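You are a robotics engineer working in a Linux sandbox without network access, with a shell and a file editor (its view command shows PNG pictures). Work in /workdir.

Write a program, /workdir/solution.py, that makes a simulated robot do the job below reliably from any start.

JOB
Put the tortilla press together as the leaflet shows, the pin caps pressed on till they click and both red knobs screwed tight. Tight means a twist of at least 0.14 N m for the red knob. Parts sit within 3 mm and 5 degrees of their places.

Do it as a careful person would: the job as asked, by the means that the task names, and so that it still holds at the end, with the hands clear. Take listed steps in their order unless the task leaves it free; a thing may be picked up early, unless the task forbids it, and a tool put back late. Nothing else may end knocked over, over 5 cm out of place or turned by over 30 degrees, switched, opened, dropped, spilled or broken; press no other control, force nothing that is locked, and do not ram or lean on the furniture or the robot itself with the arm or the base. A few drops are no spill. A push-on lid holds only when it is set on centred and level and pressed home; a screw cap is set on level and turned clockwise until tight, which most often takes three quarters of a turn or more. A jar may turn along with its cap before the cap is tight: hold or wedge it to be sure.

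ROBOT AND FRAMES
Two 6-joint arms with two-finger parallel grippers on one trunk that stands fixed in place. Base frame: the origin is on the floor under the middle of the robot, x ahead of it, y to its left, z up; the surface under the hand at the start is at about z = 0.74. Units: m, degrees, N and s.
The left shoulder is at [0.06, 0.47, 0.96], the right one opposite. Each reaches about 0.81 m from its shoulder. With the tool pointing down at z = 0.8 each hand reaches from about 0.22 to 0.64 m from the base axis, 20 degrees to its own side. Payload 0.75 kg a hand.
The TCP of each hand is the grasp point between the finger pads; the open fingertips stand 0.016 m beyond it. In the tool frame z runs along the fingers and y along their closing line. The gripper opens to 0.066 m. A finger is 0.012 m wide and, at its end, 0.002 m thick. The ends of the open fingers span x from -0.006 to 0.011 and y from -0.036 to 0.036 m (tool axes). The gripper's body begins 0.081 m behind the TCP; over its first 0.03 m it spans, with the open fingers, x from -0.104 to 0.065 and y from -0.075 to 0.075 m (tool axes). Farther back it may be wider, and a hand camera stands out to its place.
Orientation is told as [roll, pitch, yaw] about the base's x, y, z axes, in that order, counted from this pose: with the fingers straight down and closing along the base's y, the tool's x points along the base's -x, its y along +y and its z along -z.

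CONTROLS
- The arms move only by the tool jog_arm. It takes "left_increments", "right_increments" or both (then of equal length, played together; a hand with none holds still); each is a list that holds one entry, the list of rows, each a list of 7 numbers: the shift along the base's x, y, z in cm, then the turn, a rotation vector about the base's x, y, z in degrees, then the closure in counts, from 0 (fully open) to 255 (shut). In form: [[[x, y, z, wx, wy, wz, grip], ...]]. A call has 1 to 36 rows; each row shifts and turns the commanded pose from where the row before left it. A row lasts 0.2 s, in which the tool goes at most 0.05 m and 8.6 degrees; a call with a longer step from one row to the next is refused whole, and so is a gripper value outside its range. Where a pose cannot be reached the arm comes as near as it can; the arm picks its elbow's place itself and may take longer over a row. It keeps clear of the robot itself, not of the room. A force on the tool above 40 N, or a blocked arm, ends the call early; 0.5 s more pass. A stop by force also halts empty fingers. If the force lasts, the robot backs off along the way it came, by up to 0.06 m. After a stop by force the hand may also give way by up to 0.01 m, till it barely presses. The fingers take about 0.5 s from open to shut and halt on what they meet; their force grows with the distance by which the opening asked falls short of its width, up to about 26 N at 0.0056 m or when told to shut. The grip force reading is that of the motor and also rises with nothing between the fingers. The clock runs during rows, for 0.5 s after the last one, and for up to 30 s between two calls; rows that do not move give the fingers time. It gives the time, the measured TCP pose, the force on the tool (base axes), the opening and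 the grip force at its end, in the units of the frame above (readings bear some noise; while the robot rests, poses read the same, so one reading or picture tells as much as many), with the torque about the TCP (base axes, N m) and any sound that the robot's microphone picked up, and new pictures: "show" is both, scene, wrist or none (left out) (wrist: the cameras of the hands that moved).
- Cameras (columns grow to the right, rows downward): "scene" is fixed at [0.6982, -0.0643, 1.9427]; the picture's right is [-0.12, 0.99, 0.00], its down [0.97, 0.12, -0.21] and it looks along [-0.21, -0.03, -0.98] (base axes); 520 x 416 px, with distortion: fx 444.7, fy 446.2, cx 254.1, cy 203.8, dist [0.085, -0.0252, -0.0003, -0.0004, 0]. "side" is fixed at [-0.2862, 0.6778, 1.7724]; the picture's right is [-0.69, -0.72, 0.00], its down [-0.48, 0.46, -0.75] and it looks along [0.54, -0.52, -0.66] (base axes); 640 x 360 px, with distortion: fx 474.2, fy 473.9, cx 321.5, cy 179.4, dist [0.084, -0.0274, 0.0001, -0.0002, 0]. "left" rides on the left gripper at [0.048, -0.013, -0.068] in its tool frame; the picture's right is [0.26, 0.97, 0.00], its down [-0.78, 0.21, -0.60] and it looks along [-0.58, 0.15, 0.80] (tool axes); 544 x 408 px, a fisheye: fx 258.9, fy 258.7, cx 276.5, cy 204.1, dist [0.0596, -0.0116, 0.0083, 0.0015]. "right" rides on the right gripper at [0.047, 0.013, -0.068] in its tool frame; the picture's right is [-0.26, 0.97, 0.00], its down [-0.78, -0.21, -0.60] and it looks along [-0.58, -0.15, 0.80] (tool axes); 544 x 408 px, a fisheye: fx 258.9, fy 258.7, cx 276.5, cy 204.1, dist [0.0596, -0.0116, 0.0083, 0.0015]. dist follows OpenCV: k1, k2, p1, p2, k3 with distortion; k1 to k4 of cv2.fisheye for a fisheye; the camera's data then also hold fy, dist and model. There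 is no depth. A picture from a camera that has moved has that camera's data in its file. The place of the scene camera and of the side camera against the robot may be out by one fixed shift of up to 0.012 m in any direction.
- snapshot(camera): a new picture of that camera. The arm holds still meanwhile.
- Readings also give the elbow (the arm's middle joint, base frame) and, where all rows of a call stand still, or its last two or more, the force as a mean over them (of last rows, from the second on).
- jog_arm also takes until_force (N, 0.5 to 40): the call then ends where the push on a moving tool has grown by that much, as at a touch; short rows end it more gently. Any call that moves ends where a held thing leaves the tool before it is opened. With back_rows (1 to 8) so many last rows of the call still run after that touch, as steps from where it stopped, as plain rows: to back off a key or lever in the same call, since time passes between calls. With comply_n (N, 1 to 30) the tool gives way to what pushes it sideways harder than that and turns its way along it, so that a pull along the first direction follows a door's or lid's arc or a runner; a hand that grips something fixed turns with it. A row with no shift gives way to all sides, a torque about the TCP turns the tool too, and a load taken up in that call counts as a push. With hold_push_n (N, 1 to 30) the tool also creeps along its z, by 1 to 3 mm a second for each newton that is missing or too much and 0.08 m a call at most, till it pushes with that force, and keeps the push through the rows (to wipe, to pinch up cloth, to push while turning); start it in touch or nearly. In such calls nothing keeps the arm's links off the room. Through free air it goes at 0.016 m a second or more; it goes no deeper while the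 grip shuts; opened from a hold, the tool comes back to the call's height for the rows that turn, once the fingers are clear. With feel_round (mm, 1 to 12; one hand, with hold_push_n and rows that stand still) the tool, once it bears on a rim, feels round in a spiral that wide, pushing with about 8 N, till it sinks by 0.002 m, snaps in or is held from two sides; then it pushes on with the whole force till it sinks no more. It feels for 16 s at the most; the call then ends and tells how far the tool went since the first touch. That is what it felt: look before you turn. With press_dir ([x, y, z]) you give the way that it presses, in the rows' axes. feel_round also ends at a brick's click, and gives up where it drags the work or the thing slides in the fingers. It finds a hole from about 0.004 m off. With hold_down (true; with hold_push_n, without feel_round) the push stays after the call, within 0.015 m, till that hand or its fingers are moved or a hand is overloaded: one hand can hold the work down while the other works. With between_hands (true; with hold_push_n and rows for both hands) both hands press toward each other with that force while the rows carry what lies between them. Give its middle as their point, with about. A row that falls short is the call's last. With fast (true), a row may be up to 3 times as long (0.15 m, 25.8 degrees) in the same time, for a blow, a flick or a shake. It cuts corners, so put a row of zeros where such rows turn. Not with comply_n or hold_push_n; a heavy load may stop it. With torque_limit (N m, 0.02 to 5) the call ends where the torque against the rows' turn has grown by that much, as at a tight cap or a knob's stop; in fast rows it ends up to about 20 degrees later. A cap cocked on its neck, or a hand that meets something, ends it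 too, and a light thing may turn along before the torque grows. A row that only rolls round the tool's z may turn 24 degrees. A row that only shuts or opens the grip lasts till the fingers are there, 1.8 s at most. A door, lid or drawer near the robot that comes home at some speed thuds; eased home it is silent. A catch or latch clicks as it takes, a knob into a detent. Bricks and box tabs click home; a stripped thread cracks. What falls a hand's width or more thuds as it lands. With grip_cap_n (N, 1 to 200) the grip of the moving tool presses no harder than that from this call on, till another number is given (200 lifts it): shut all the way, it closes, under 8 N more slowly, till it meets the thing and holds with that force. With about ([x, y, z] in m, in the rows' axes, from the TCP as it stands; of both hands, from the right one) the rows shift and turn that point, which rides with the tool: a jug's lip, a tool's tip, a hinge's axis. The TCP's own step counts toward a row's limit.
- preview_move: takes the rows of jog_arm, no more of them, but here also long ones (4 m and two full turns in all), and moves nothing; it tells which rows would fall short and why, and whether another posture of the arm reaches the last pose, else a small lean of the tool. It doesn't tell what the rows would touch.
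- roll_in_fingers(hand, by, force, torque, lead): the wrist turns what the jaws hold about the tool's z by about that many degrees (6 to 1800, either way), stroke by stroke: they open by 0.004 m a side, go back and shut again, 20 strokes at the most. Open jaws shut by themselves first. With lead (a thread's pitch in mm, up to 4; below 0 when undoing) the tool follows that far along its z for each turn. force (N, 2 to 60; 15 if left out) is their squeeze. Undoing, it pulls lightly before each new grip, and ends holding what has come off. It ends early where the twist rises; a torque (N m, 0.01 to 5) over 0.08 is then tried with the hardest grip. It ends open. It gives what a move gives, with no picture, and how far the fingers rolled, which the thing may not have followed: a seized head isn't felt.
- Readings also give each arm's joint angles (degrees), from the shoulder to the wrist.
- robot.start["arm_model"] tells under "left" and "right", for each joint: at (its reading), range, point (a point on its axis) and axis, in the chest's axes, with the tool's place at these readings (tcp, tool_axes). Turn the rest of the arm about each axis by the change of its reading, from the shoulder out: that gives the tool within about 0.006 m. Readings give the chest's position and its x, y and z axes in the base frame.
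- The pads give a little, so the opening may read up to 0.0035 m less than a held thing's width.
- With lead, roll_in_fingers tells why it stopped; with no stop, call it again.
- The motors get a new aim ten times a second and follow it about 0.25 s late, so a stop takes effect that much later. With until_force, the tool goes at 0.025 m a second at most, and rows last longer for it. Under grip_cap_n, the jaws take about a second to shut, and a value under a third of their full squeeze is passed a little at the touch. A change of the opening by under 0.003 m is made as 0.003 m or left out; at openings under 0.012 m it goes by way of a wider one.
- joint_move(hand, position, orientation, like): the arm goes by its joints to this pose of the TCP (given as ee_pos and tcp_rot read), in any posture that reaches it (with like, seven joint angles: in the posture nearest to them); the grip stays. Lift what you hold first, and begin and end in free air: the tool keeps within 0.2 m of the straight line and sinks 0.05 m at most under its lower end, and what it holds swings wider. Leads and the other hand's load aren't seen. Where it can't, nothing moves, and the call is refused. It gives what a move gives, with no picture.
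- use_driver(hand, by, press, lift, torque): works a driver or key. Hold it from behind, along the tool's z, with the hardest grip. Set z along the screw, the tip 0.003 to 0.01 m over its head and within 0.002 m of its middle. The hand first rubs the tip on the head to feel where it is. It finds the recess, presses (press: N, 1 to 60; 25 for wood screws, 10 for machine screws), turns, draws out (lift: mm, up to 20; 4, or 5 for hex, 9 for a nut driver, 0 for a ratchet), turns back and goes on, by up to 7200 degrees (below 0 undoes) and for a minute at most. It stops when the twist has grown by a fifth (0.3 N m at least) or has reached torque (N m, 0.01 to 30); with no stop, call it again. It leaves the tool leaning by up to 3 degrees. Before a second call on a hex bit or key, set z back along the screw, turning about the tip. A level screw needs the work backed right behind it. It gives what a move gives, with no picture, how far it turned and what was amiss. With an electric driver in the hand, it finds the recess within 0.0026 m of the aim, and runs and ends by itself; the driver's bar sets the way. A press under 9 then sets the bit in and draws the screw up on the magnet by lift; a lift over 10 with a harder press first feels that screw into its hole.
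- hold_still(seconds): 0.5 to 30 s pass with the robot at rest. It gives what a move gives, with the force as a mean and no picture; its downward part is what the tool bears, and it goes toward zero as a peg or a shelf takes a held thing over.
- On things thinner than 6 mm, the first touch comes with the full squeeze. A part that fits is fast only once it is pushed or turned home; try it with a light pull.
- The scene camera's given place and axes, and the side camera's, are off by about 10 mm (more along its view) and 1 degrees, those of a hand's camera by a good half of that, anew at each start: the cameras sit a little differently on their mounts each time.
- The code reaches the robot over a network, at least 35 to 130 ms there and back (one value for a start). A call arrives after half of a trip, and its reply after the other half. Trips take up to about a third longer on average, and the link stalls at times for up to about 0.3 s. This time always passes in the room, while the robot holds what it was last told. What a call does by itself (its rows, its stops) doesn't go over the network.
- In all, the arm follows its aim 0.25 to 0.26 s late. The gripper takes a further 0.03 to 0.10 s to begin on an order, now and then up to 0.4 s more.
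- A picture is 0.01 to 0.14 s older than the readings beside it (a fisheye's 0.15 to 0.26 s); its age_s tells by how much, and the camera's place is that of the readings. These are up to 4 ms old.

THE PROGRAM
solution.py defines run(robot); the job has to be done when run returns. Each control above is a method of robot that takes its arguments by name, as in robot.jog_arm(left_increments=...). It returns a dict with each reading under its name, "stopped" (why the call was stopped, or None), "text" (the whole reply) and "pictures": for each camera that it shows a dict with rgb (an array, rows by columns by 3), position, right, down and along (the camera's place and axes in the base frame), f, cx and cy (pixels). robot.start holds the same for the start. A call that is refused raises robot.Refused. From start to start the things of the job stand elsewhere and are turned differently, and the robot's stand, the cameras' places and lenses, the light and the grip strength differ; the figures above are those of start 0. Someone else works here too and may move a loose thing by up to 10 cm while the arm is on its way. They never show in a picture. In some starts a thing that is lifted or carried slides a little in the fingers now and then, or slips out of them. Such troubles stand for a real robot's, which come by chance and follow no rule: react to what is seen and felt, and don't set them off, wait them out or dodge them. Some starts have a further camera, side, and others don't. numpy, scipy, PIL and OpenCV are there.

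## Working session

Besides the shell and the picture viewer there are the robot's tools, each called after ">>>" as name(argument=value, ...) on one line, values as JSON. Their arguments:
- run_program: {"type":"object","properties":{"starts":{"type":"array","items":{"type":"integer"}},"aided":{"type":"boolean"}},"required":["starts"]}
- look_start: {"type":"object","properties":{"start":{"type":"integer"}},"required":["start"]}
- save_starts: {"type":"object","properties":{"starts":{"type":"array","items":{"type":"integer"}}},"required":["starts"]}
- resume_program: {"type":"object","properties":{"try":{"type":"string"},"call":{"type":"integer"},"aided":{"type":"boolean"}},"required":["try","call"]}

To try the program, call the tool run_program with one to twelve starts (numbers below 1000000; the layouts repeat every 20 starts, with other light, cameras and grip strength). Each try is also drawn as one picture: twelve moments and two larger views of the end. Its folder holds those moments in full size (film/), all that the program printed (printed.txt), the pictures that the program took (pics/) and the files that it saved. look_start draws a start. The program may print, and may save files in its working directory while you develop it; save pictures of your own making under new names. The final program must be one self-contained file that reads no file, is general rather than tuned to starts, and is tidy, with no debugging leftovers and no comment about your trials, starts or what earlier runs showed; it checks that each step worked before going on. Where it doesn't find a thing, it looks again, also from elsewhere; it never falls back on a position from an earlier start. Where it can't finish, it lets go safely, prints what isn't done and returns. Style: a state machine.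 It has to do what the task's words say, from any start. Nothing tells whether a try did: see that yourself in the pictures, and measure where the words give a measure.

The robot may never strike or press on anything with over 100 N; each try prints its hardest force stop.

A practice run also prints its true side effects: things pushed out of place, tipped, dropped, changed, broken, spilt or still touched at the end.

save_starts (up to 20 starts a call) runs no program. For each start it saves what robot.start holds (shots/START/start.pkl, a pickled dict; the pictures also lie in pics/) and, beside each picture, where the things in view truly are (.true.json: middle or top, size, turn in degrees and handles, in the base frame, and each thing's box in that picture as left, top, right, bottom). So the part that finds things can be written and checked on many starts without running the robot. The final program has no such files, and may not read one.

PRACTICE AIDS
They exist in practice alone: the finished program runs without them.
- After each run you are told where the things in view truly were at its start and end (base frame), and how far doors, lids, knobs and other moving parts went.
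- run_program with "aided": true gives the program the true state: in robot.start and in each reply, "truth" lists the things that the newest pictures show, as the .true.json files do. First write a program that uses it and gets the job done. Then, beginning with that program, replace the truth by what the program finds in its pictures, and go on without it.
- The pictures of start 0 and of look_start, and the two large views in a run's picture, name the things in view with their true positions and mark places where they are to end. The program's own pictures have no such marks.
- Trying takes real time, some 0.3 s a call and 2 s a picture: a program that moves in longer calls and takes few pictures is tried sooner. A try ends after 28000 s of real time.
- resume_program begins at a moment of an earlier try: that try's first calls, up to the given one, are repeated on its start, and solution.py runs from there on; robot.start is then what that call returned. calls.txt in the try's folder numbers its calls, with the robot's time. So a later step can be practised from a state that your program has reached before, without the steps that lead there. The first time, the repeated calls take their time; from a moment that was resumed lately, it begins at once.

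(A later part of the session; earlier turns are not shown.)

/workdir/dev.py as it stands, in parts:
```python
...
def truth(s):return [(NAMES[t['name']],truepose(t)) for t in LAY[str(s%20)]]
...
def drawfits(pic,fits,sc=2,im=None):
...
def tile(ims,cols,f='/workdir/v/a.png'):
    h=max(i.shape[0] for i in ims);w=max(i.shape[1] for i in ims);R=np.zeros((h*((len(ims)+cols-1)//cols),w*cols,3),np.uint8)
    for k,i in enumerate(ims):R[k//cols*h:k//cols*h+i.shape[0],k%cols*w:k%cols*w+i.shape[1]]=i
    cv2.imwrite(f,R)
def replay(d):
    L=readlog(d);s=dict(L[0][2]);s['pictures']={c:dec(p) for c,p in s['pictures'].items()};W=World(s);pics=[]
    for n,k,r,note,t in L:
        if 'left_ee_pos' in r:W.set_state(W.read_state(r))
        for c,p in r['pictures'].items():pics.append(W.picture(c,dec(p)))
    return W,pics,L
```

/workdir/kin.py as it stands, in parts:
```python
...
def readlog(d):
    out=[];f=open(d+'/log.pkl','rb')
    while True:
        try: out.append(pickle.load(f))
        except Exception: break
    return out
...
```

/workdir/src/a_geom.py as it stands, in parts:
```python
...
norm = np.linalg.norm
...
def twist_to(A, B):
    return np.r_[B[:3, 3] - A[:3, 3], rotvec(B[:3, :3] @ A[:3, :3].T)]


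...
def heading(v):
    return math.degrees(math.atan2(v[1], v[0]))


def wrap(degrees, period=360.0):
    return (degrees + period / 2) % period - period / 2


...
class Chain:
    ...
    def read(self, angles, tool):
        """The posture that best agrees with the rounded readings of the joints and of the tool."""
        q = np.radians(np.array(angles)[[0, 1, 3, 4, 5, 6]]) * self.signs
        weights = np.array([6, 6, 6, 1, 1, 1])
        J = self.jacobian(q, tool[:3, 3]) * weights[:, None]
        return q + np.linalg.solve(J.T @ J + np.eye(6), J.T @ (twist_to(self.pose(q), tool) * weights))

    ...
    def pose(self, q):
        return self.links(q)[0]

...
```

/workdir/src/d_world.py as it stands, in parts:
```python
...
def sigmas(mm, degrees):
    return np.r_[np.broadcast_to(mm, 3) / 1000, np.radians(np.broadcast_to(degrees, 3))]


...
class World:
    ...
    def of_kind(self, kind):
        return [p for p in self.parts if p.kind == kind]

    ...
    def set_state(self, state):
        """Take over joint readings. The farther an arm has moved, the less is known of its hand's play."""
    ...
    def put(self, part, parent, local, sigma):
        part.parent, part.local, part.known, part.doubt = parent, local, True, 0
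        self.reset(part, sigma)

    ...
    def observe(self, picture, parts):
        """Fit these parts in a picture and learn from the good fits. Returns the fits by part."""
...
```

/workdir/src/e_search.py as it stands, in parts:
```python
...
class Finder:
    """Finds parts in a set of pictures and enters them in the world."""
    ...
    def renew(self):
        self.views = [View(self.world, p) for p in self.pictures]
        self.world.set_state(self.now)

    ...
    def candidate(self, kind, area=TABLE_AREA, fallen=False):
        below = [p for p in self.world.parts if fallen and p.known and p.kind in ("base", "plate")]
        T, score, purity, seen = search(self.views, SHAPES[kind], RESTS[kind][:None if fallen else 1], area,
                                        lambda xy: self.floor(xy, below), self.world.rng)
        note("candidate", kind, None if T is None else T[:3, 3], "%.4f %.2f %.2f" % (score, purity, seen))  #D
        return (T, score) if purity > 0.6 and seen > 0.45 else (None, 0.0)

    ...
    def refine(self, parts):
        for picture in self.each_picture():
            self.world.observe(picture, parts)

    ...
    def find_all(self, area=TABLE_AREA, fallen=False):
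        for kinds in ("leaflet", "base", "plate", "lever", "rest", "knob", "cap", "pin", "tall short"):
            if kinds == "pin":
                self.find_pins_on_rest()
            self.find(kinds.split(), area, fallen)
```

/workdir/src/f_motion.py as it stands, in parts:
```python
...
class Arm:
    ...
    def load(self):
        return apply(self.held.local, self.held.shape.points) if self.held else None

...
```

```bash
cd /workdir && cat dev.py t12.py e6.py mock0.py; sed -n 1,60p kin.py; ls runs runs/010_start23
```

```text
"""dev helpers: loads src modules into one namespace"""
import glob,pickle,json,time,sys,os
for f in sorted(glob.glob('/workdir/src/[a-z]_*.py')): exec(compile(open(f).read(),f,'exec'))
from kin import readlog,dec
np.set_printoptions(precision=2,suppress=True,linewidth=200)
LAY=json.load(open('/workdir/layouts.json'))
NAMES={'press base':'base','short upright':'short','tall upright':'tall','pressing plate':'plate','press lever':'lever','hinge pin':'pin','red knob':'knob','pin cap':'cap','pin rest':'rest','leaflet':'leaflet'}
def truepose(t):
    k=NAMES[t['name']];x,y,z=t['centre'];a=t['yaw']
    if k=='plate':return flat(x,y,a)@frame((-0.02,0,0))
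    if k=='pin':return flat(x,y,a+90,z)@frame((-0.0435,0,0))
    if k=='cap':return flat(x,y,a+90,z)
    if k in('rest','leaflet'):return flat(x,y,a+90)
    return flat(x,y,a)
def truth(s):return [(NAMES[t['name']],truepose(t)) for t in LAY[str(s%20)]]
def canvas(pic,sc=2,g=0.7):return cv2.resize((255*(pic.raw[:,:,::-1]/255.)**g).astype(np.uint8),None,fx=sc,fy=sc,interpolation=cv2.INTER_CUBIC)
def drawfits(pic,fits,sc=2,im=None):
    im=canvas(pic,sc) if im is None else im
    for p,e in fits.items():
        uv=pic.project(apply(e.pose,e.points))
        for u,g,s in zip(uv,e.good,e.strong):
            c=((0,255,0) if s else (255,255,0)) if g>0.3 else ((0,0,255) if s else (255,0,255))
            cv2.circle(im,(int((u[0]+.5)*sc),int((u[1]+.5)*sc)),1 if sc>1.5 else 0,c,-1)
        c=uv.mean(0);cv2.putText(im,'%s %.2f s%.1f'%(p.kind,e.quality,e.surprise),(int(c[0]*sc)-30,int(uv[:,1].min()*sc)-4),0,0.4,(255,255,255) if getattr(e,'taken',1) else (0,0,255),1)
    return im
def tile(ims,cols,f='/workdir/v/a.png'):
    h=max(i.shape[0] for i in ims);w=max(i.shape[1] for i in ims);R=np.zeros((h*((len(ims)+cols-1)//cols),w*cols,3),np.uint8)
    for k,i in enumerate(ims):R[k//cols*h:k//cols*h+i.shape[0],k%cols*w:k%cols*w+i.shape[1]]=i
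    cv2.imwrite(f,R)
def replay(d):
    L=readlog(d);s=dict(L[0][2]);s['pictures']={c:dec(p) for c,p in s['pictures'].items()};W=World(s);pics=[]
    for n,k,r,note,t in L:
        if 'left_ee_pos' in r:W.set_state(W.read_state(r))
        for c,p in r['pictures'].items():pics.append(W.picture(c,dec(p)))
    return W,pics,L
exec(open('/workdir/dev.py').read())
def err(W,s):
    o=[];TT=truth(s)
    for p in W.parts:
        if p.kind=='leaflet':o.append('leaf %s %.0f'%(p.pose()[:2,3],heading(p.pose()[:3,0])));continue
        if not p.known:o.append(p.kind+' MISSING');continue
        T=min([T for k,T in TT if k==p.kind],key=lambda T:norm(T[:3,3]-p.pose()[:3,3]));t=twist_to(T,p.pose())
        a=wrap(heading(p.pose()[:3,0])-heading(T[:3,0]),{'base':180,'tall':180,'short':180,'knob':1,'rest':180}.get(p.kind,360))
        o.append('%s %.0f,%.0f,%.0f'%(p.kind,t[0]*1e3,t[1]*1e3,a)+('(%d)'%p.certainty if getattr(p,'certainty',np.inf)<1e9 else ''))
    return ' | '.join(o)
def survey(s):
    W,pics,L=replay(f'runs/010_start{s}');t0=time.time()
    pics=pics[len(L[0][2]['pictures']):];scene=[p for p in pics if p.camera=='scene'];K=lambda k:W.of_kind(k)
    F=Finder(W,scene);T,sc=F.candidate('base',(0.2,0.75,-0.35,0.3));base=K('base')[0]
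    W.put(base,None,T,sigmas((20,20,.3),(.1,.1,4)))
    T,sc=F.candidate('leaflet',(0.6,0.95,-0.4,0.4))
    if T is not None:W.put(K('leaflet')[0],None,T,sigmas((15,15,.3),(.1,.1,4)))
    F=Finder(W,pics);F.refine([base]);K('leaflet')[0].known=False;F.renew();t1=time.time()
    for k,turns in(('leaflet',(0,)),('plate',(0,90,180,270)),('lever',(0,180)),('rest',(0,))):
        T,sc=F.candidate(k)
        if T is not None:F.enter(K(k)[0],T,turns)
    F.renew()
    for ks in(('pin',),('tall','short'),('knob',),('cap',)):
        for _ in range(2*len(ks)):
            if ks[0]=='pin':
                RESTS['pin']=[lying(21,X,0)]
            (T,sc),k=max([(F.candidate(k),k) for k in ks],key=lambda c:c[0][1]);free=[p for p in K(k) if not p.known]
            if T is not None and free:F.enter(free[0],T,{'tall':(0,45,90,135),'short':(0,45,90,135),'cap':(0,90,180,270)}.get(k,(0,)))
    print(s,'%.1f %.1f'%(t1-t0,time.time()-t1),err(W,s));return W,pics
if __name__=='__main__':
  for s in map(int,sys.argv[1:]):
    W,pics=survey(s)
  ims=[]
  for p in pics:
    W.set_state(p.state);ims.append(drawfits(p,W.observe(p,W.parts),0.9))
  tile(ims[:12],4)
SURVEY=[(0.34,0.16,0.95,-45,10),(0.48,0.21,0.95,-90,20),(0.33,0.13,0.97,20,0),(0.45,0.30,0.98,0,22),(0.30,0.38,0.95,-15,-12),(0.42,0.36,0.96,-55,5)]
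def run(robot):
    r=Logged(robot);W=World(r.start);aim={}
    for s,sg in zip(SIDES,(1,-1)):
        R=tool_axes(-30*sg,10);T=frame((0.16,0.23*sg,0.99),R)
        d=r.joint_move(hand=s,position=list(T[:3,3]),orientation=list(Rotation.from_matrix(R@TOOL_DOWN).as_euler('xyz',degrees=True)));aim[s]=W.chains[s].solve(T)
        print(d['time'],d[s+'_ee_pos'],d[s+'_tcp_rot'])
    r.note=dict(aim);r.jog_arm(left_increments=[[[0]*7]],right_increments=[[[0]*7]],show='both')
    for x,y,z,h,l in SURVEY:
        goal={s:W.chains[s].solve(frame((x,y*sg,z),tool_axes(h*sg,l))) for s,sg in zip(SIDES,(1,-1))}
        t=twist_to(W.chains['left'].pose(aim['left']),W.chains['left'].pose(goal['left']));n=int(max(norm(t[:3])/0.025,np.degrees(norm(t[3:]))/4.2))+3
        u=(1-np.cos(np.linspace(0,np.pi,n+1)))/2;k={}
        for s in SIDES:
            P=W.chains[s].pose(aim[s]+u[:,None]*(goal[s]-aim[s]));k[s+'_increments']=[[[float(v) for v in np.r_[twist_to(a,b)*np.r_[[100]*3,[180/np.pi]*3],0]] for a,b in zip(P,P[1:])]+[[0]*7]]
        aim=goal;r.note=dict(aim);r.jog_arm(show='wrist',**k)
import pickle,json,runpy,os
class M:
    class Refused(Exception):pass
    start=pickle.load(open('/workdir/shots/1/start.pkl','rb'))
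    start['truth']=json.load(open('/workdir/layouts.json'))['1']
    def __getattr__(s,n): return lambda **k:{**s.start,'pictures':{}}
os.makedirs('/tmp/m',exist_ok=True);os.chdir('/tmp/m')
runpy.run_path('/workdir/solution.py')['run'](M());print('ok')
import numpy as np, cv2, pickle
from scipy.spatial.transform import Rotation as Rot
R0=np.diag([-1.,1.,-1.])
def rpy2R(r): return Rot.from_euler('xyz',r,degrees=True).as_matrix()@R0
def R2rpy(R): return Rot.from_matrix(R@R0).as_euler('xyz',degrees=True)
def rv(v): return Rot.from_rotvec(np.asarray(v,float),degrees=True).as_matrix()
def tov(R): return Rot.from_matrix(R).as_rotvec(degrees=True)
def ray(pic,uv):
    uv=np.asarray(uv,float).reshape(-1,1,2)
    K=np.array([[pic['f'],0,pic['cx']],[0,pic['fy'],pic['cy']],[0,0,1]])
    D=np.array(pic['dist'],float)
    n=(cv2.fisheye.undistortPoints(uv,K,D) if pic['model']=='fisheye' else cv2.undistortPoints(uv,K,D)).reshape(-1,2)
    d=n[:,:1]*np.array(pic['right'])+n[:,1:]*np.array(pic['down'])+np.array(pic['along'])
    return d/np.linalg.norm(d,axis=1,keepdims=True)
def tri(obs):
    A=np.zeros((3,3));b=np.zeros(3)
    for pic,uv in obs:
        d=ray(pic,uv)[0];M=np.eye(3)-np.outer(d,d);A+=M;b+=M@np.array(pic['position'])
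    return np.linalg.solve(A,b)
class Chain:
    def __init__(s,m,chest=(0,0,0.96)):
        k=[0,1,3,4,5,6]
        s.at=np.array(m['at'])[k]; s.rng=np.array(m['range'])[k]
        s.pt=np.array(m['point'])[k]+chest; s.ax=np.array(m['axis'])[k]
        s.ax/=np.linalg.norm(s.ax,axis=1,keepdims=True)
        s.tcp=np.array(m['tcp'])+chest; s.R=Rot.from_matrix(np.array(m['tool_axes']).T).as_matrix()
    def fk(s,q):
        R=np.eye(3);t=np.zeros(3);P=[];A=[]
        for i in range(6):
            P.append(R@s.pt[i]+t);A.append(R@s.ax[i])
            Ri=cv2.Rodrigues(s.ax[i]*np.radians(q[i]-s.at[i]))[0]
            t=t+R@(s.pt[i]-Ri@s.pt[i]);R=R@Ri
        return R@s.tcp+t,R@s.R,np.array(P),np.array(A)
    def ik(s,p,R,q=None,n=60):
        q=np.array(s.at if q is None else q,float)
        for _ in range(n):
            pp,RR,P,A=s.fk(q)
            e=np.r_[p-pp,0.2*cv2.Rodrigues(R@RR.T)[0].ravel()]
            if np.linalg.norm(e)<1e-5:break
            J=np.vstack([np.cross(A,pp-P).T,0.2*A.T])
            d=np.degrees(J.T@np.linalg.solve(J@J.T+1e-4*np.eye(6),e))
            d*=min(1,20/np.abs(d).max())
            q=np.clip(q+d,s.rng[:,0],s.rng[:,1])
        return q,np.linalg.norm(e)
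def proj(pic,X):
    X=np.asarray(X,float);sh=X.shape[:-1];d=X.reshape(-1,3)-np.array(pic['position'])
    x,y,z=d@np.array(pic['right']),d@np.array(pic['down']),d@np.array(pic['along'])
    k=pic['dist']
    if pic['model']=='fisheye':
        r=np.hypot(x,y)+1e-12;t=np.arctan2(r,z);t2=t*t
        g=t*(1+t2*(k[0]+t2*(k[1]+t2*(k[2]+t2*k[3]))))/r;u,v=x*g,y*g
    else:
        x=x/z;y=y/z;r2=x*x+y*y;g=1+r2*(k[0]+r2*(k[1]+r2*k[4]))
        u=x*g+2*k[2]*x*y+k[3]*(r2+2*x*x);v=y*g+k[2]*(r2+2*y*y)+2*k[3]*x*y
    return np.stack([pic['f']*u+pic['cx'],pic['fy']*v+pic['cy']],-1).reshape(sh+(2,))
def load(f):
    import json
    p=json.load(open(f+'.json'));p['rgb']=cv2.imread(f+'.png')[:,:,::-1].copy();return p
def rect(pic,o,ex,ey,w,h,res):
    u,v=np.meshgrid((np.arange(w)-w/2)*res,(np.arange(h)-h/2)*res)
runs:
002_start1
003_start0
004_start20
006_start1
006_start18
006_start9
007_start0
007_start1
008_start1
009_start1
010_start23
010_start25
010_start26
010_start27
010_start30
010_start33
010_start36
010_start39

runs/010_start23:
calls.txt
film
film.png
log.pkl
pics
printed.txt
solution.py
```

View /workdir/start0/pics/000_scene.png

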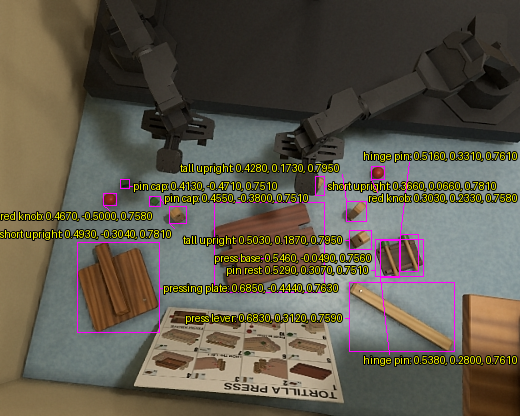

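View /workdir/v/leaf.png

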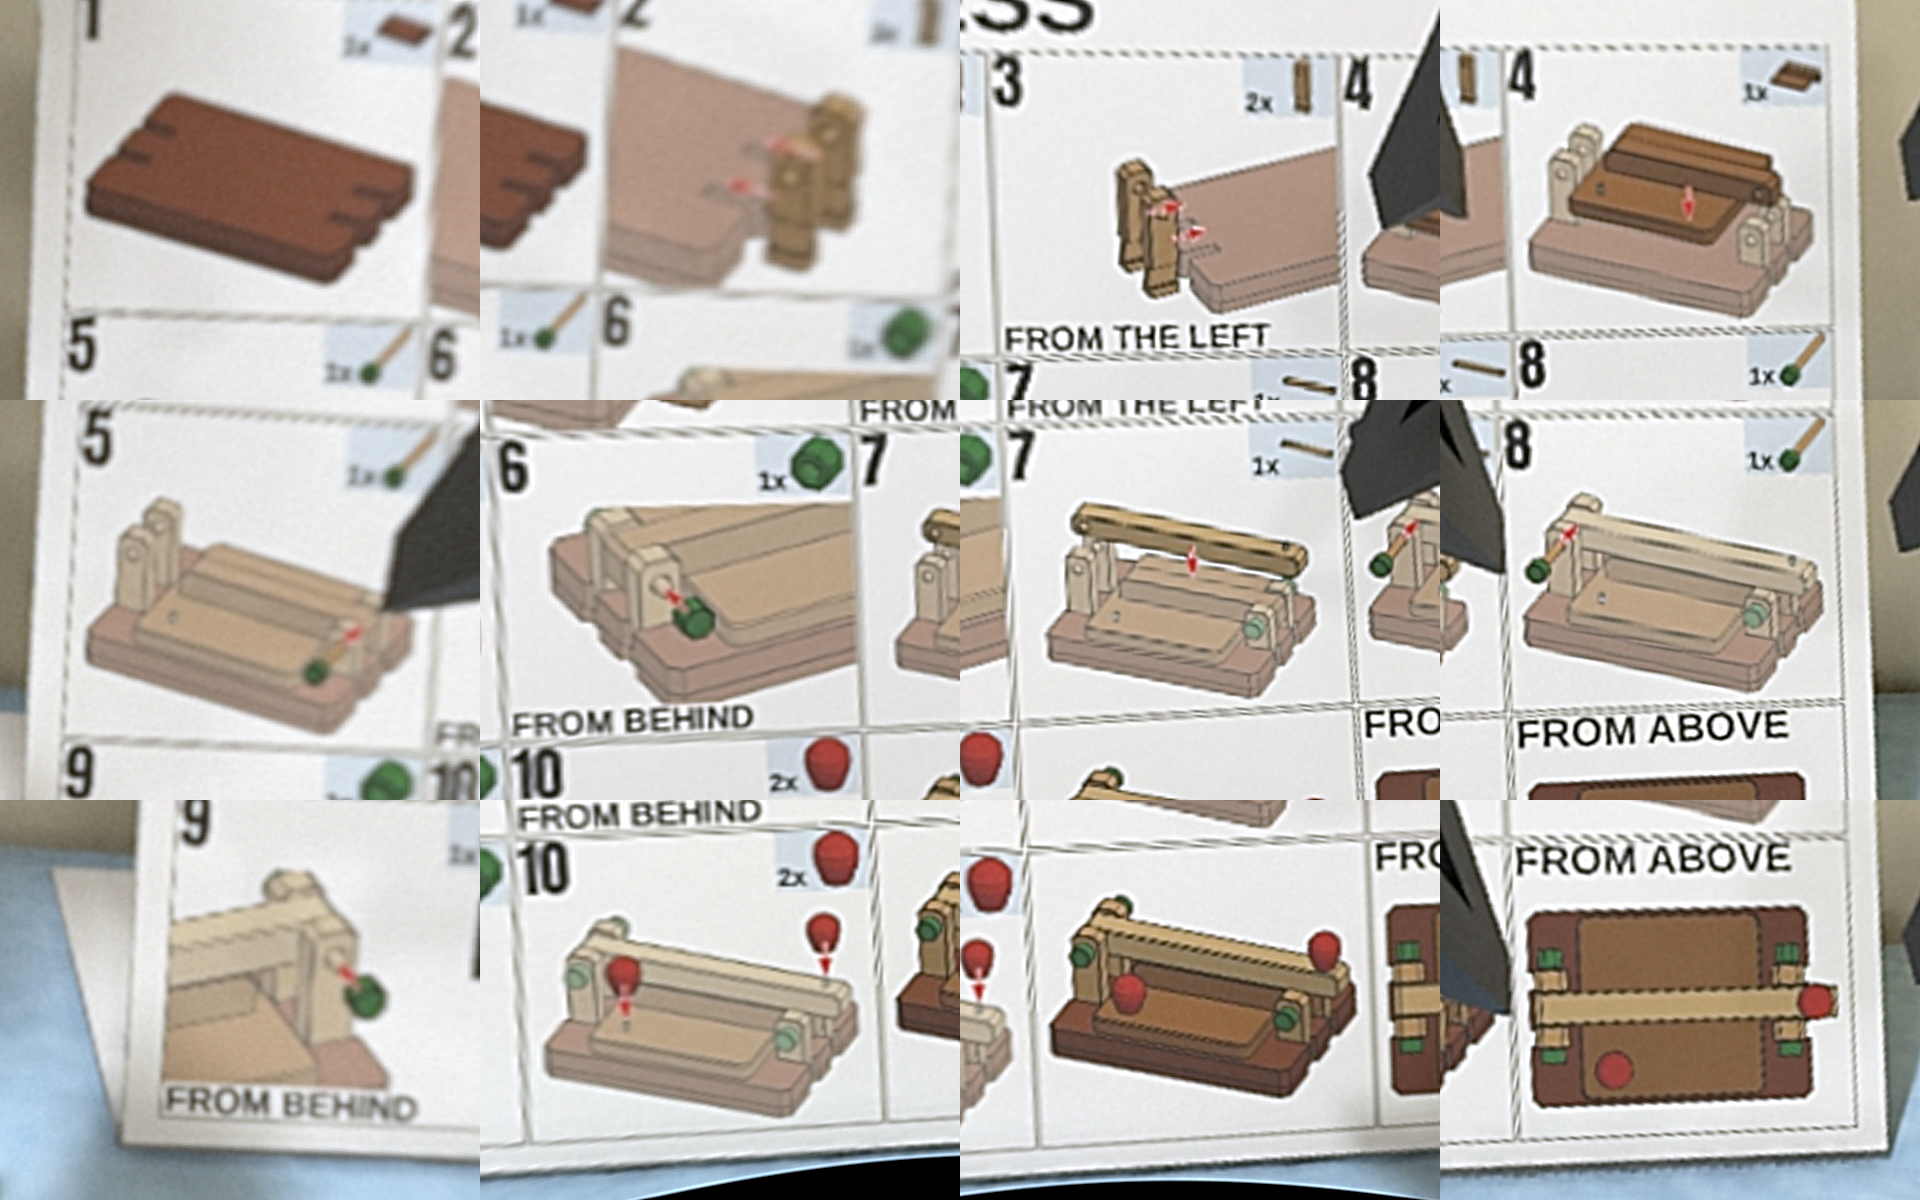

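```bash
cd /workdir && export OMP_NUM_THREADS=1 && sed -i 's/^from kin import readlog,dec/from kin import readlog,dec\nVERB=[0]\ndef note(*a):\n    if VERB[0]:print(*a)/' dev.py && cat > t12.py <<'EOF'
exec(open('/workdir/dev.py').read())
def err(W,s):
    o=[];TT=truth(s)
    for p in W.parts:
        if p.kind=='leaflet':o.append('leaf %s %.0f'%(p.pose()[:2,3],heading(p.pose()[:3,0])));continue
        if not p.known:o.append(p.kind+' MISSING');continue
        T=min([T for k,T in TT if k==p.kind],key=lambda T:norm(T[:3,3]-p.pose()[:3,3]));t=twist_to(T,p.pose())
        a=wrap(heading(p.pose()[:3,0])-heading(T[:3,0]),{'base':180,'tall':180,'short':180,'knob':1,'rest':180}.get(p.kind,360))
        o.append('%s %.0f,%.0f,%.0f'%(p.kind,t[0]*1e3,t[1]*1e3,a)+('(%.2f)'%p.certainty if p.certainty else ''))
    return ' | '.join(o)
def survey(s):
    W,pics,L=replay(f'runs/010_start{s}');t0=time.time()
    pics=pics[len(L[0][2]['pictures']):];scene=[p for p in pics if p.camera=='scene'];K=lambda k:W.of_kind(k)
    F=Finder(W,scene);T,sc=F.candidate('base',(0.2,0.75,-0.35,0.3));base=K('base')[0]
    W.put(base,None,T,sigmas((20,20,.3),(.1,.1,4)))
    T,sc=F.candidate('leaflet',(0.6,0.95,-0.4,0.4))
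    if T is not None:W.put(K('leaflet')[0],None,T,sigmas((15,15,.3),(.1,.1,4)))
    F=Finder(W,pics);F.refine([base]);K('leaflet')[0].known=False;F.renew();t1=time.time()
    F.find_all()
    print(s,'%.1f %.1f'%(t1-t0,time.time()-t1),err(W,s));return W,pics
if __name__=='__main__':
  for s in map(int,sys.argv[1:]):
    W,pics=survey(s)
  ims=[]
  for p in pics:
    W.set_state(p.state);ims.append(drawfits(p,W.observe(p,W.parts),0.9))
  tile(ims[:12],4)
EOF
python3 t12.py 23 25 26 27 30 33 36 39
```

```text
23 0.7 10.4 leaf [ 0.82 -0.15] -4 | base 1,4,1 | plate 4,2,1 | lever -1,6,0(1.82) | rest -3,5,1 | tall 0,2,1 | tall -1,4,0 | short 5,3,0 | short 1,2,1 | pin -3,4,1 | pin MISSING | knob 4,1,0 | knob -2,3,0 | cap 167,722,8(0.09) | cap 4,2,1(0.53)
25 0.6 9.4 leaf [0.8  0.01] -1 | base 2,-1,-0 | plate 1,-3,-0 | lever 5,-3,-1(1.44) | rest 2,-3,-0 | tall 1,-4,1 | tall 5,-5,0 | short -2,-1,-0 | short -0,-2,-1 | pin MISSING | pin MISSING | knob -2,-3,0 | knob 2,-4,-0 | cap 142,626,-15(0.05) | cap 126,573,-1(0.04)
26 0.5 10.0 leaf [ 0.84 -0.11] -1 | base 3,5,1 | plate 8,6,0 | lever 0,9,1(1.14) | rest -1,7,1 | tall 4,7,-1 | tall 3,7,3 | short 10,5,0 | short 4,6,-1 | pin -1,7,1 | pin MISSING | knob 6,4,0 | knob 1,5,-0 | cap 6,3,1(0.40) | cap 72,622,34(0.08)
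27 0.5 8.6 leaf [ 0.82 -0.05] -1 | base 7,6,1 | plate 12,5,1 | lever 3,9,1(0.59) | rest 3,6,1 | tall 6,4,1 | tall 4,5,1 | short 10,5,-1 | short 8,4,1 | pin 3,6,1 | pin MISSING | knob 9,4,0 | knob 4,4,-0 | cap 10,2,-180 | cap 132,631,42(0.00)
30 0.5 10.4 leaf [ 0.81 -0.  ] -3 | base 3,8,1 | plate 10,8,0 | lever 3,10,0(1.10) | rest 0,9,0 | tall 4,6,-0 | tall 0,10,1 | short 4,5,-1 | short 6,8,0 | pin 1,8,0 | pin 1,8,0 | knob 2,7,-0 | knob 7,8,0 | cap 7,6,1 | cap 8,5,1(0.43)
33 0.5 9.8 leaf [ 0.8  -0.11] 0 | base -6,1,0 | plate -2,0,-0 | lever -7,3,1(0.75) | rest 2,9,-1 | tall -7,0,1 | tall -7,2,1 | short -5,-0,1 | short -5,1,-0 | pin -7,3,-0 | pin MISSING | knob -6,1,0 | knob -5,-1,-0 | cap 50,660,-72(0.08) | cap -4,0,-1(0.96)
36 0.5 10.2 leaf [ 0.77 -0.08] -1 | base -3,-3,-1 | plate -2,-4,-0 | lever -3,-3,-0(1.14) | rest 5,-1,0 | tall -3,-2,-1 | tall -3,-3,1 | short -3,-3,-1 | short -4,-3,0 | pin -2,-3,0 | pin -1,-2,0 | knob -4,-3,-0 | knob -2,-3,-0 | cap -6,-4,-24(0.20) | cap -4,-3,-1(0.37)
39 0.5 9.9 leaf [ 0.82 -0.1 ] -0 | base 1,1,0 | plate 2,-1,0 | lever 1,2,0(1.72) | rest 1,0,-0 | tall -1,1,3 | tall 0,1,-0 | short 1,1,2 | short 0,0,1 | pin MISSING | pin MISSING | knob 0,-2,-0 | knob 0,1,-0 | cap 132,663,27(0.02) | cap 139,608,79(0.27)
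```

```bash
cd /workdir && export OMP_NUM_THREADS=1 && sed -i 's/"rest", "knob", "cap", "pin", "tall short"/"rest", "knob", "pin", "cap", "tall short"/' src/e_search.py && python3 t12.py 23 25 26 27 30 33 36 39; python3 - <<'EOF'
import json
L=json.load(open('/workdir/layouts.json'))
for s in range(20):
    print(s,' '.join('%s(%.0f,%.0f,%.0f)'%(t['name'].split()[0][:2]+t['name'].split()[-1][:2],t['centre'][0]*100,t['centre'][1]*100,t['yaw']) for t in sorted(L[str(s)],key=lambda t:t['name'])))
EOF
```

```text
23 0.5 9.4 leaf [ 0.82 -0.15] -4 | base 1,4,1 | plate 4,3,1 | lever -1,6,0(1.82) | rest -3,5,1 | tall 0,3,2 | tall -1,4,0 | short 6,3,0 | short 2,2,0 | pin -3,4,1 | pin -3,4,1 | knob 4,2,0 | knob -1,3,0 | cap 4,1,-1(0.23) | cap 4,2,1(0.53)
25 0.6 8.8 leaf [0.8  0.01] -1 | base 2,-2,-0 | plate 1,-3,-0 | lever 5,-3,-1(1.44) | rest 2,-3,-0 | tall 1,-4,1 | tall 5,-5,0 | short -2,-1,-0 | short -0,-2,-1 | pin 6,-2,-0 | pin 6,-2,-0 | knob -2,-3,0 | knob 2,-4,-0 | cap -1,-1,-1(0.17) | cap -2,-1,-1
26 0.5 10.0 leaf [ 0.84 -0.11] -1 | base 3,5,1 | plate 8,6,0 | lever -0,9,1(1.14) | rest -1,7,1 | tall 4,7,-1 | tall 3,7,3 | short 10,5,0 | short 4,6,-0 | pin 1,6,1 | pin -1,7,1 | knob 6,4,0 | knob 1,5,-0 | cap 7,3,2(0.27) | cap 6,3,1(0.41)
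27 0.5 9.4 leaf [ 0.82 -0.05] -1 | base 7,6,1 | plate 12,5,1 | lever 3,9,1(0.59) | rest 2,6,1 | tall 6,4,1 | tall 4,6,1 | short 10,5,-1 | short 8,4,0 | pin 3,6,1 | pin 3,6,1 | knob 9,4,0 | knob 4,5,-0 | cap 9,3,-179 | cap 10,2,180
30 0.5 9.9 leaf [ 0.81 -0.  ] -3 | base 3,8,1 | plate 10,8,0 | lever 3,10,0(1.10) | rest 0,9,0 | tall 4,6,-0 | tall 1,10,1 | short 4,5,-1 | short 6,8,0 | pin 1,8,0 | pin 1,8,0 | knob 2,7,-0 | knob 7,8,0 | cap 7,6,1 | cap 8,5,2(0.43)
33 0.5 9.4 leaf [ 0.8  -0.11] 0 | base -6,2,0 | plate -2,1,-0 | lever -7,3,1(0.75) | rest 2,9,-1 | tall -7,0,1 | tall -7,2,1 | short -5,-0,1 | short -5,1,-0 | pin -7,3,-0 | pin -7,3,-0 | knob -7,1,0 | knob -5,-1,-0 | cap MISSING | cap -4,1,-0(0.95)
36 0.6 10.6 leaf [ 0.77 -0.08] -1 | base -3,-3,-1 | plate -2,-4,-0 | lever -3,-3,-0(1.14) | rest 5,-1,0 | tall -3,-3,-1 | tall -3,-3,1 | short -3,-3,-1 | short -4,-3,0 | pin -2,-3,0 | pin -1,-2,0 | knob -4,-3,-0 | knob -2,-3,-0 | cap -6,-4,-26(0.20) | cap -4,-3,-0(0.37)
39 0.5 9.3 leaf [ 0.82 -0.1 ] -0 | base 1,1,0 | plate 2,-1,0 | lever 1,3,0(1.72) | rest 1,0,-0 | tall -1,1,3 | tall 0,1,-0 | short 1,1,1 | short 0,0,1 | pin 1,1,-0 | pin 0,2,-0 | knob 0,-1,-0 | knob 0,1,-0 | cap -0,-0,-2(0.21) | cap -1,1,1(0.26)
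0 hipi(52,33,-67) hipi(54,28,-67) pica(46,-38,-124) pica(41,-47,-64) pire(53,31,-67) prba(55,-5,-67) prle(68,31,-115) prpl(68,-44,-151) rekn(47,-50,153) rekn(30,23,66) shup(37,7,-24) shup(49,-30,132) taup(50,19,39) taup(43,17,144)
1 hipi(43,33,-68) hipi(45,28,-68) pica(30,-39,-100) pica(47,-47,-88) pire(44,30,-68) prba(41,-5,161) prle(62,24,-90) prpl(65,-44,-98) rekn(44,-26,159) rekn(56,14,-27) shup(34,-47,-8) shup(61,-6,-88) taup(74,23,-20) taup(68,31,-166)
2 hipi(39,33,-90) hipi(39,27,-90) pica(28,-36,-105) pica(47,-34,-73) pire(39,30,-90) prba(50,-12,-95) prle(54,18,-8) prpl(64,-48,-53) rekn(35,-21,-20) rekn(33,-13,174) shup(63,-29,-81) shup(39,-37,65) taup(28,18,66) taup(56,6,-110)
3 hipi(49,28,-104) hipi(48,23,-104) pica(41,-44,-124) pica(29,-42,-90) pire(49,26,-104) prba(49,-10,-90) prle(63,14,-91) prpl(54,-36,89) rekn(34,-45,56) rekn(38,12,40) shup(49,-54,-46) shup(31,-20,-100) taup(43,13,103) taup(32,-4,-180)
4 hipi(51,33,-116) hipi(49,28,-116) pica(40,-43,-59) pica(45,-50,-103) pire(50,30,-116) prba(55,-9,-91) prle(66,30,-90) prpl(65,-45,-142) rekn(38,0,31) rekn(50,11,-133) shup(34,-27,-36) shup(30,-37,88) taup(57,9,179) taup(64,12,-88)
5 hipi(46,31,-109) hipi(44,26,-109) pica(29,-30,-108) pica(30,-41,-73) pire(45,29,-109) prba(43,-8,161) prle(62,24,-99) prpl(55,-36,-98) rekn(49,-52,-41) rekn(64,-1,63) shup(28,-36,-51) shup(37,-30,-34) taup(76,28,13) taup(62,-10,-159)
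6 hipi(46,34,-73) hipi(48,29,-73) pica(33,-36,-122) pica(37,-34,-119) pire(47,32,-73) prba(40,-7,-3) prle(65,36,92) prpl(57,-33,-172) rekn(42,-33,-176) rekn(40,11,-9) shup(50,-54,127) shup(57,-10,-122) taup(59,1,19) taup(64,-6,76)
7 hipi(44,34,-75) hipi(46,28,-75) pica(29,-35,-62) pica(30,-47,-60) pire(46,31,-75) prba(53,-11,-98) prle(69,29,-171) prpl(61,-42,97) rekn(35,-28,-93) rekn(44,12,4) shup(46,-42,-49) shup(36,-19,44) taup(34,3,174) taup(49,19,140)
8 hipi(48,35,-115) hipi(46,30,-115) pica(41,-40,-95) pica(37,-49,-95) pire(47,33,-115) prba(49,-10,-75) prle(66,23,91) prpl(64,-46,33) rekn(45,-33,39) rekn(34,26,-112) shup(29,-10,-160) shup(32,-31,-140) taup(47,9,-153) taup(55,21,-118)
9 hipi(36,30,-70) hipi(38,24,-70) pica(46,-38,-57) pica(34,-49,-61) pire(37,27,-70) prba(49,-5,-91) prle(65,26,-98) prpl(64,-45,20) rekn(43,-25,57) rekn(52,14,-111) shup(32,-33,143) shup(32,-16,137) taup(41,13,-83) taup(35,-3,138)
10 hipi(43,30,-91) hipi(42,25,-91) pica(40,-36,-130) pica(40,-44,-113) pire(43,27,-91) prba(49,-0,-88) prle(63,18,-94) prpl(62,-44,-154) rekn(48,-27,-164) rekn(36,15,-179) shup(54,-19,170) shup(29,-7,161) taup(29,-2,-113) taup(57,29,146)
11 hipi(37,20,-81) hipi(38,15,-81) pica(31,-28,-126) pica(34,-42,-65) pire(38,17,-81) prba(48,-11,2) prle(61,30,78) prpl(61,-43,-82) rekn(52,-26,-22) rekn(46,24,-95) shup(37,-51,-86) shup(44,-37,-1) taup(48,8,31) taup(64,2,32)
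12 hipi(46,34,-66) hipi(49,28,-66) pica(48,-34,-60) pica(37,-49,-103) pire(48,31,-66) prba(44,-4,10) prle(61,19,180) prpl(63,-51,-24) rekn(62,-23,-106) rekn(39,12,68) shup(42,-18,-11) shup(43,-29,179) taup(64,8,-27) taup(62,30,-180)
13 hipi(40,29,-51) hipi(44,25,-51) pica(35,-43,-52) pica(48,-48,-125) pire(42,27,-51) prba(50,-11,-93) prle(70,25,171) prpl(65,-44,-83) rekn(28,-39,158) rekn(36,5,21) shup(66,-15,-6) shup(35,-30,109) taup(50,16,-104) taup(32,-6,-78)
14 hipi(46,28,-96) hipi(46,23,-96) pica(41,-38,-75) pica(45,-48,-124) pire(46,25,-96) prba(49,-3,-2) prle(71,32,-130) prpl(64,-46,-111) rekn(41,-20,-56) rekn(22,9,-85) shup(26,-41,73) shup(47,-30,-49) taup(27,22,87) taup(54,18,96)
15 hipi(45,33,-87) hipi(45,27,-87) pica(27,-34,-127) pica(34,-42,-51) pire(45,30,-87) prba(44,-10,94) prle(69,27,158) prpl(67,-47,-47) rekn(55,-30,166) rekn(24,12,96) shup(63,-17,-34) shup(63,-8,-59) taup(56,7,-100) taup(63,7,-143)
16 hipi(35,28,-79) hipi(36,22,-79) lele(77,-8,-91) pica(38,-31,-66) pica(37,-44,-67) pire(35,25,-79) prba(52,-6,-95) prle(59,17,180) prpl(61,-45,-170) rekn(32,-40,133) rekn(58,28,133) shup(52,-25,10) shup(33,-25,25) taup(38,-5,-31) taup(39,5,-69)
17 hipi(45,32,-60) hipi(48,27,-60) pica(44,-30,-73) pica(42,-36,-109) pire(46,29,-60) prba(48,-2,-93) prle(64,12,91) prpl(68,-47,-63) rekn(34,-38,-156) rekn(57,21,19) shup(35,-18,6) shup(60,-25,121) taup(34,-5,114) taup(20,12,95)
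18 hipi(45,23,-91) hipi(45,18,-91) pica(37,-30,-76) pica(36,-35,-109) pire(45,21,-91) prba(51,-4,4) prle(69,22,-160) prpl(57,-43,-70) rekn(31,-12,174) rekn(23,27,62) shup(38,-24,99) shup(32,-42,84) taup(47,33,25) taup(33,10,3)
19 hipi(52,28,-81) hipi(53,22,-81) pica(35,-39,-106) pica(33,-47,-95) pire(52,25,-81) prba(44,-4,-63) prle(61,31,-90) prpl(60,-45,-174) rekn(35,-53,-92) rekn(36,19,122) shup(48,-28,-80) shup(65,8,-148) taup(73,15,23) taup(30,34,-12)
```

```bash
cd /workdir && df -h . | tail -1; du -sh runs; ls runs/010_start23/pics | head -8; head -c 1200 runs/010_start23/calls.txt; python3 - <<'EOF'
from kin import readlog
L=readlog('/workdir/runs/010_start23')
r=L[4][2]
print({k:v for k,v in r.items() if k!='pictures'})
print({k:v for k,v in list(r['pictures'].values())[0].items() if k!='rgb'})
print(L[0][2]['arm_model']['left'])
EOF
```

```text
/dev/vda        252G  2.0G   80G   3% /
264M	runs
000_left.json
000_left.png
000_right.json
000_right.png
000_scene.json
000_scene.png
000_side.json
000_side.png
1 2.5 s joint_move
2 4.6 s joint_move
3 5.4 s jog_arm
4 8.2 s jog_arm
5 11.7 s jog_arm
6 18.3 s jog_arm
7 21.4 s jog_arm
8 24.4 s jog_arm
9 27.9 s jog_arm
{'stopped': None, 'text': "time: 8.2\nleft_ee_pos: [0.3366, 0.162, 0.9444]\nleft_tcp_rot: [0.3, -8.9, -45.1]\nleft_force: [-2.5, 3.4, -0.4]\nleft_wrist_torque: [-0.02, -0.1, 0.0]\nleft_opening: 0.066\nleft_gripper_force: 0.0\nleft_joint angles: [48.4, 8.3, 0.0, 102.4, -0.9, 60.4, 3.7]\nleft_elbow: [0.1279, 0.393, 1.2481]\nright_ee_pos: [0.3364, -0.1626, 0.9445]\nright_tcp_rot: [-0.1, -8.6, 44.9]\nright_force: [-1.5, -1.4, -0.8]\nright_wrist_torque: [-0.1, 0.1, 0.0]\nright_opening: 0.066\nright_gripper_force: 0.0\nright_joint angles: [48.3, 8.5, 0.0, 102.2, -0.7, 60.8, 3.7]\nright_elbow: [0.129, -0.3928, 1.248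]\nleft joints allow a turn about the tool's z of: [170.0, -170.0]\nright joints allow a turn about the tool's z of: [170.0, -170.0]\nchest position: [-0.0001, 0.0002, 0.9602]\nchest axes: [[1.0, 0.0, 0.0], [0.0, 1.0, 0.0], [0.0, 0.0, 1.0]]", 'time': 8.2, 'left_ee_pos': [0.3366, 0.162, 0.9444], 'left_tcp_rot': [0.3, -8.9, -45.1], 'left_force': [-2.5, 3.4, -0.4], 'left_wrist_torque': [-0.02, -0.1, 0.0], 'left_opening': 0.066, 'left_gripper_force': 0.0, 'left_joint angles': [48.4, 8.3, 0.0, 102.4, -0.9, 60.4, 3.7], 'left_elbow': [0.1279, 0.393, 1.2481], 'right_ee_pos': [0.3364, -0.1626, 0.9445], 'right_tcp_rot': [-0.1, -8.6, 44.9], 'right_force': [-1.5, -1.4, -0.8], 'right_wrist_torque': [-0.1, 0.1, 0.0], 'right_opening': 0.066, 'right_gripper_force': 0.0, 'right_joint angles': [48.3, 8.5, 0.0, 102.2, -0.7, 60.8, 3.7], 'right_elbow': [0.129, -0.3928, 1.248], "left joints allow a turn about the tool's z of": [170.0, -170.0], "right joints allow a turn about the tool's z of": [170.0, -170.0], 'chest position': [-0.0001, 0.0002, 0.9602], 'chest axes': [[1.0, 0.0, 0.0], [0.0, 1.0, 0.0], [0.0, 0.0, 1.0]]}
{'position': array([ 0.2866, -0.1941,  1.0043]), 'right': array([-0.5016,  0.8643,  0.0369]), 'down': array([0.6254, 0.3329, 0.7057]), 'along': array([ 0.5977,  0.3771, -0.7075]), 'f': 258.9, 'cx': 276.5, 'cy': 204.1, 'fy': 258.7, 'dist': array([ 0.0596, -0.0116,  0.0083,  0.0015]), 'model': 'fisheye', 'age_s': 0.204}
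{'at': [65.71, 44.79, 0.0, 40.13, 0.08, 96.12, 65.33], 'range': [[-175.0, 175.0], [-104.0, 70.0], [0.0, 0.0], [2.0, 178.0], [-175.0, 175.0], [-105.0, 126.0], [-175.0, 175.0]], 'point': [[0.06, 0.47, -0.048], [0.06, 0.47, 0.0], [0.06, 0.47, 0.0], [0.1643, 0.2388, 0.171], [0.2462, 0.0573, 0.1887], [0.2872, -0.0335, 0.1976], [0.2863, -0.0319, 0.0929]], 'axis': [[0.0, 0.0, -1.0], [0.9115, 0.4113, 0.0], [0.0, 0.0, 0.0], [0.9115, 0.4113, 0.0], [-0.4097, 0.9079, -0.0887], [0.9116, 0.4112, -0.0013], [0.0086, -0.0159, 0.9998]], 'slides': [False, False, False, False, False, False, False], 'tcp': [0.2856, -0.0304, -0.0021], 'tool_axes': [[-1.0, 0.006, 0.0079], [0.0061, 0.9999, 0.0158], [-0.0078, 0.0159, -0.9998]]}
```

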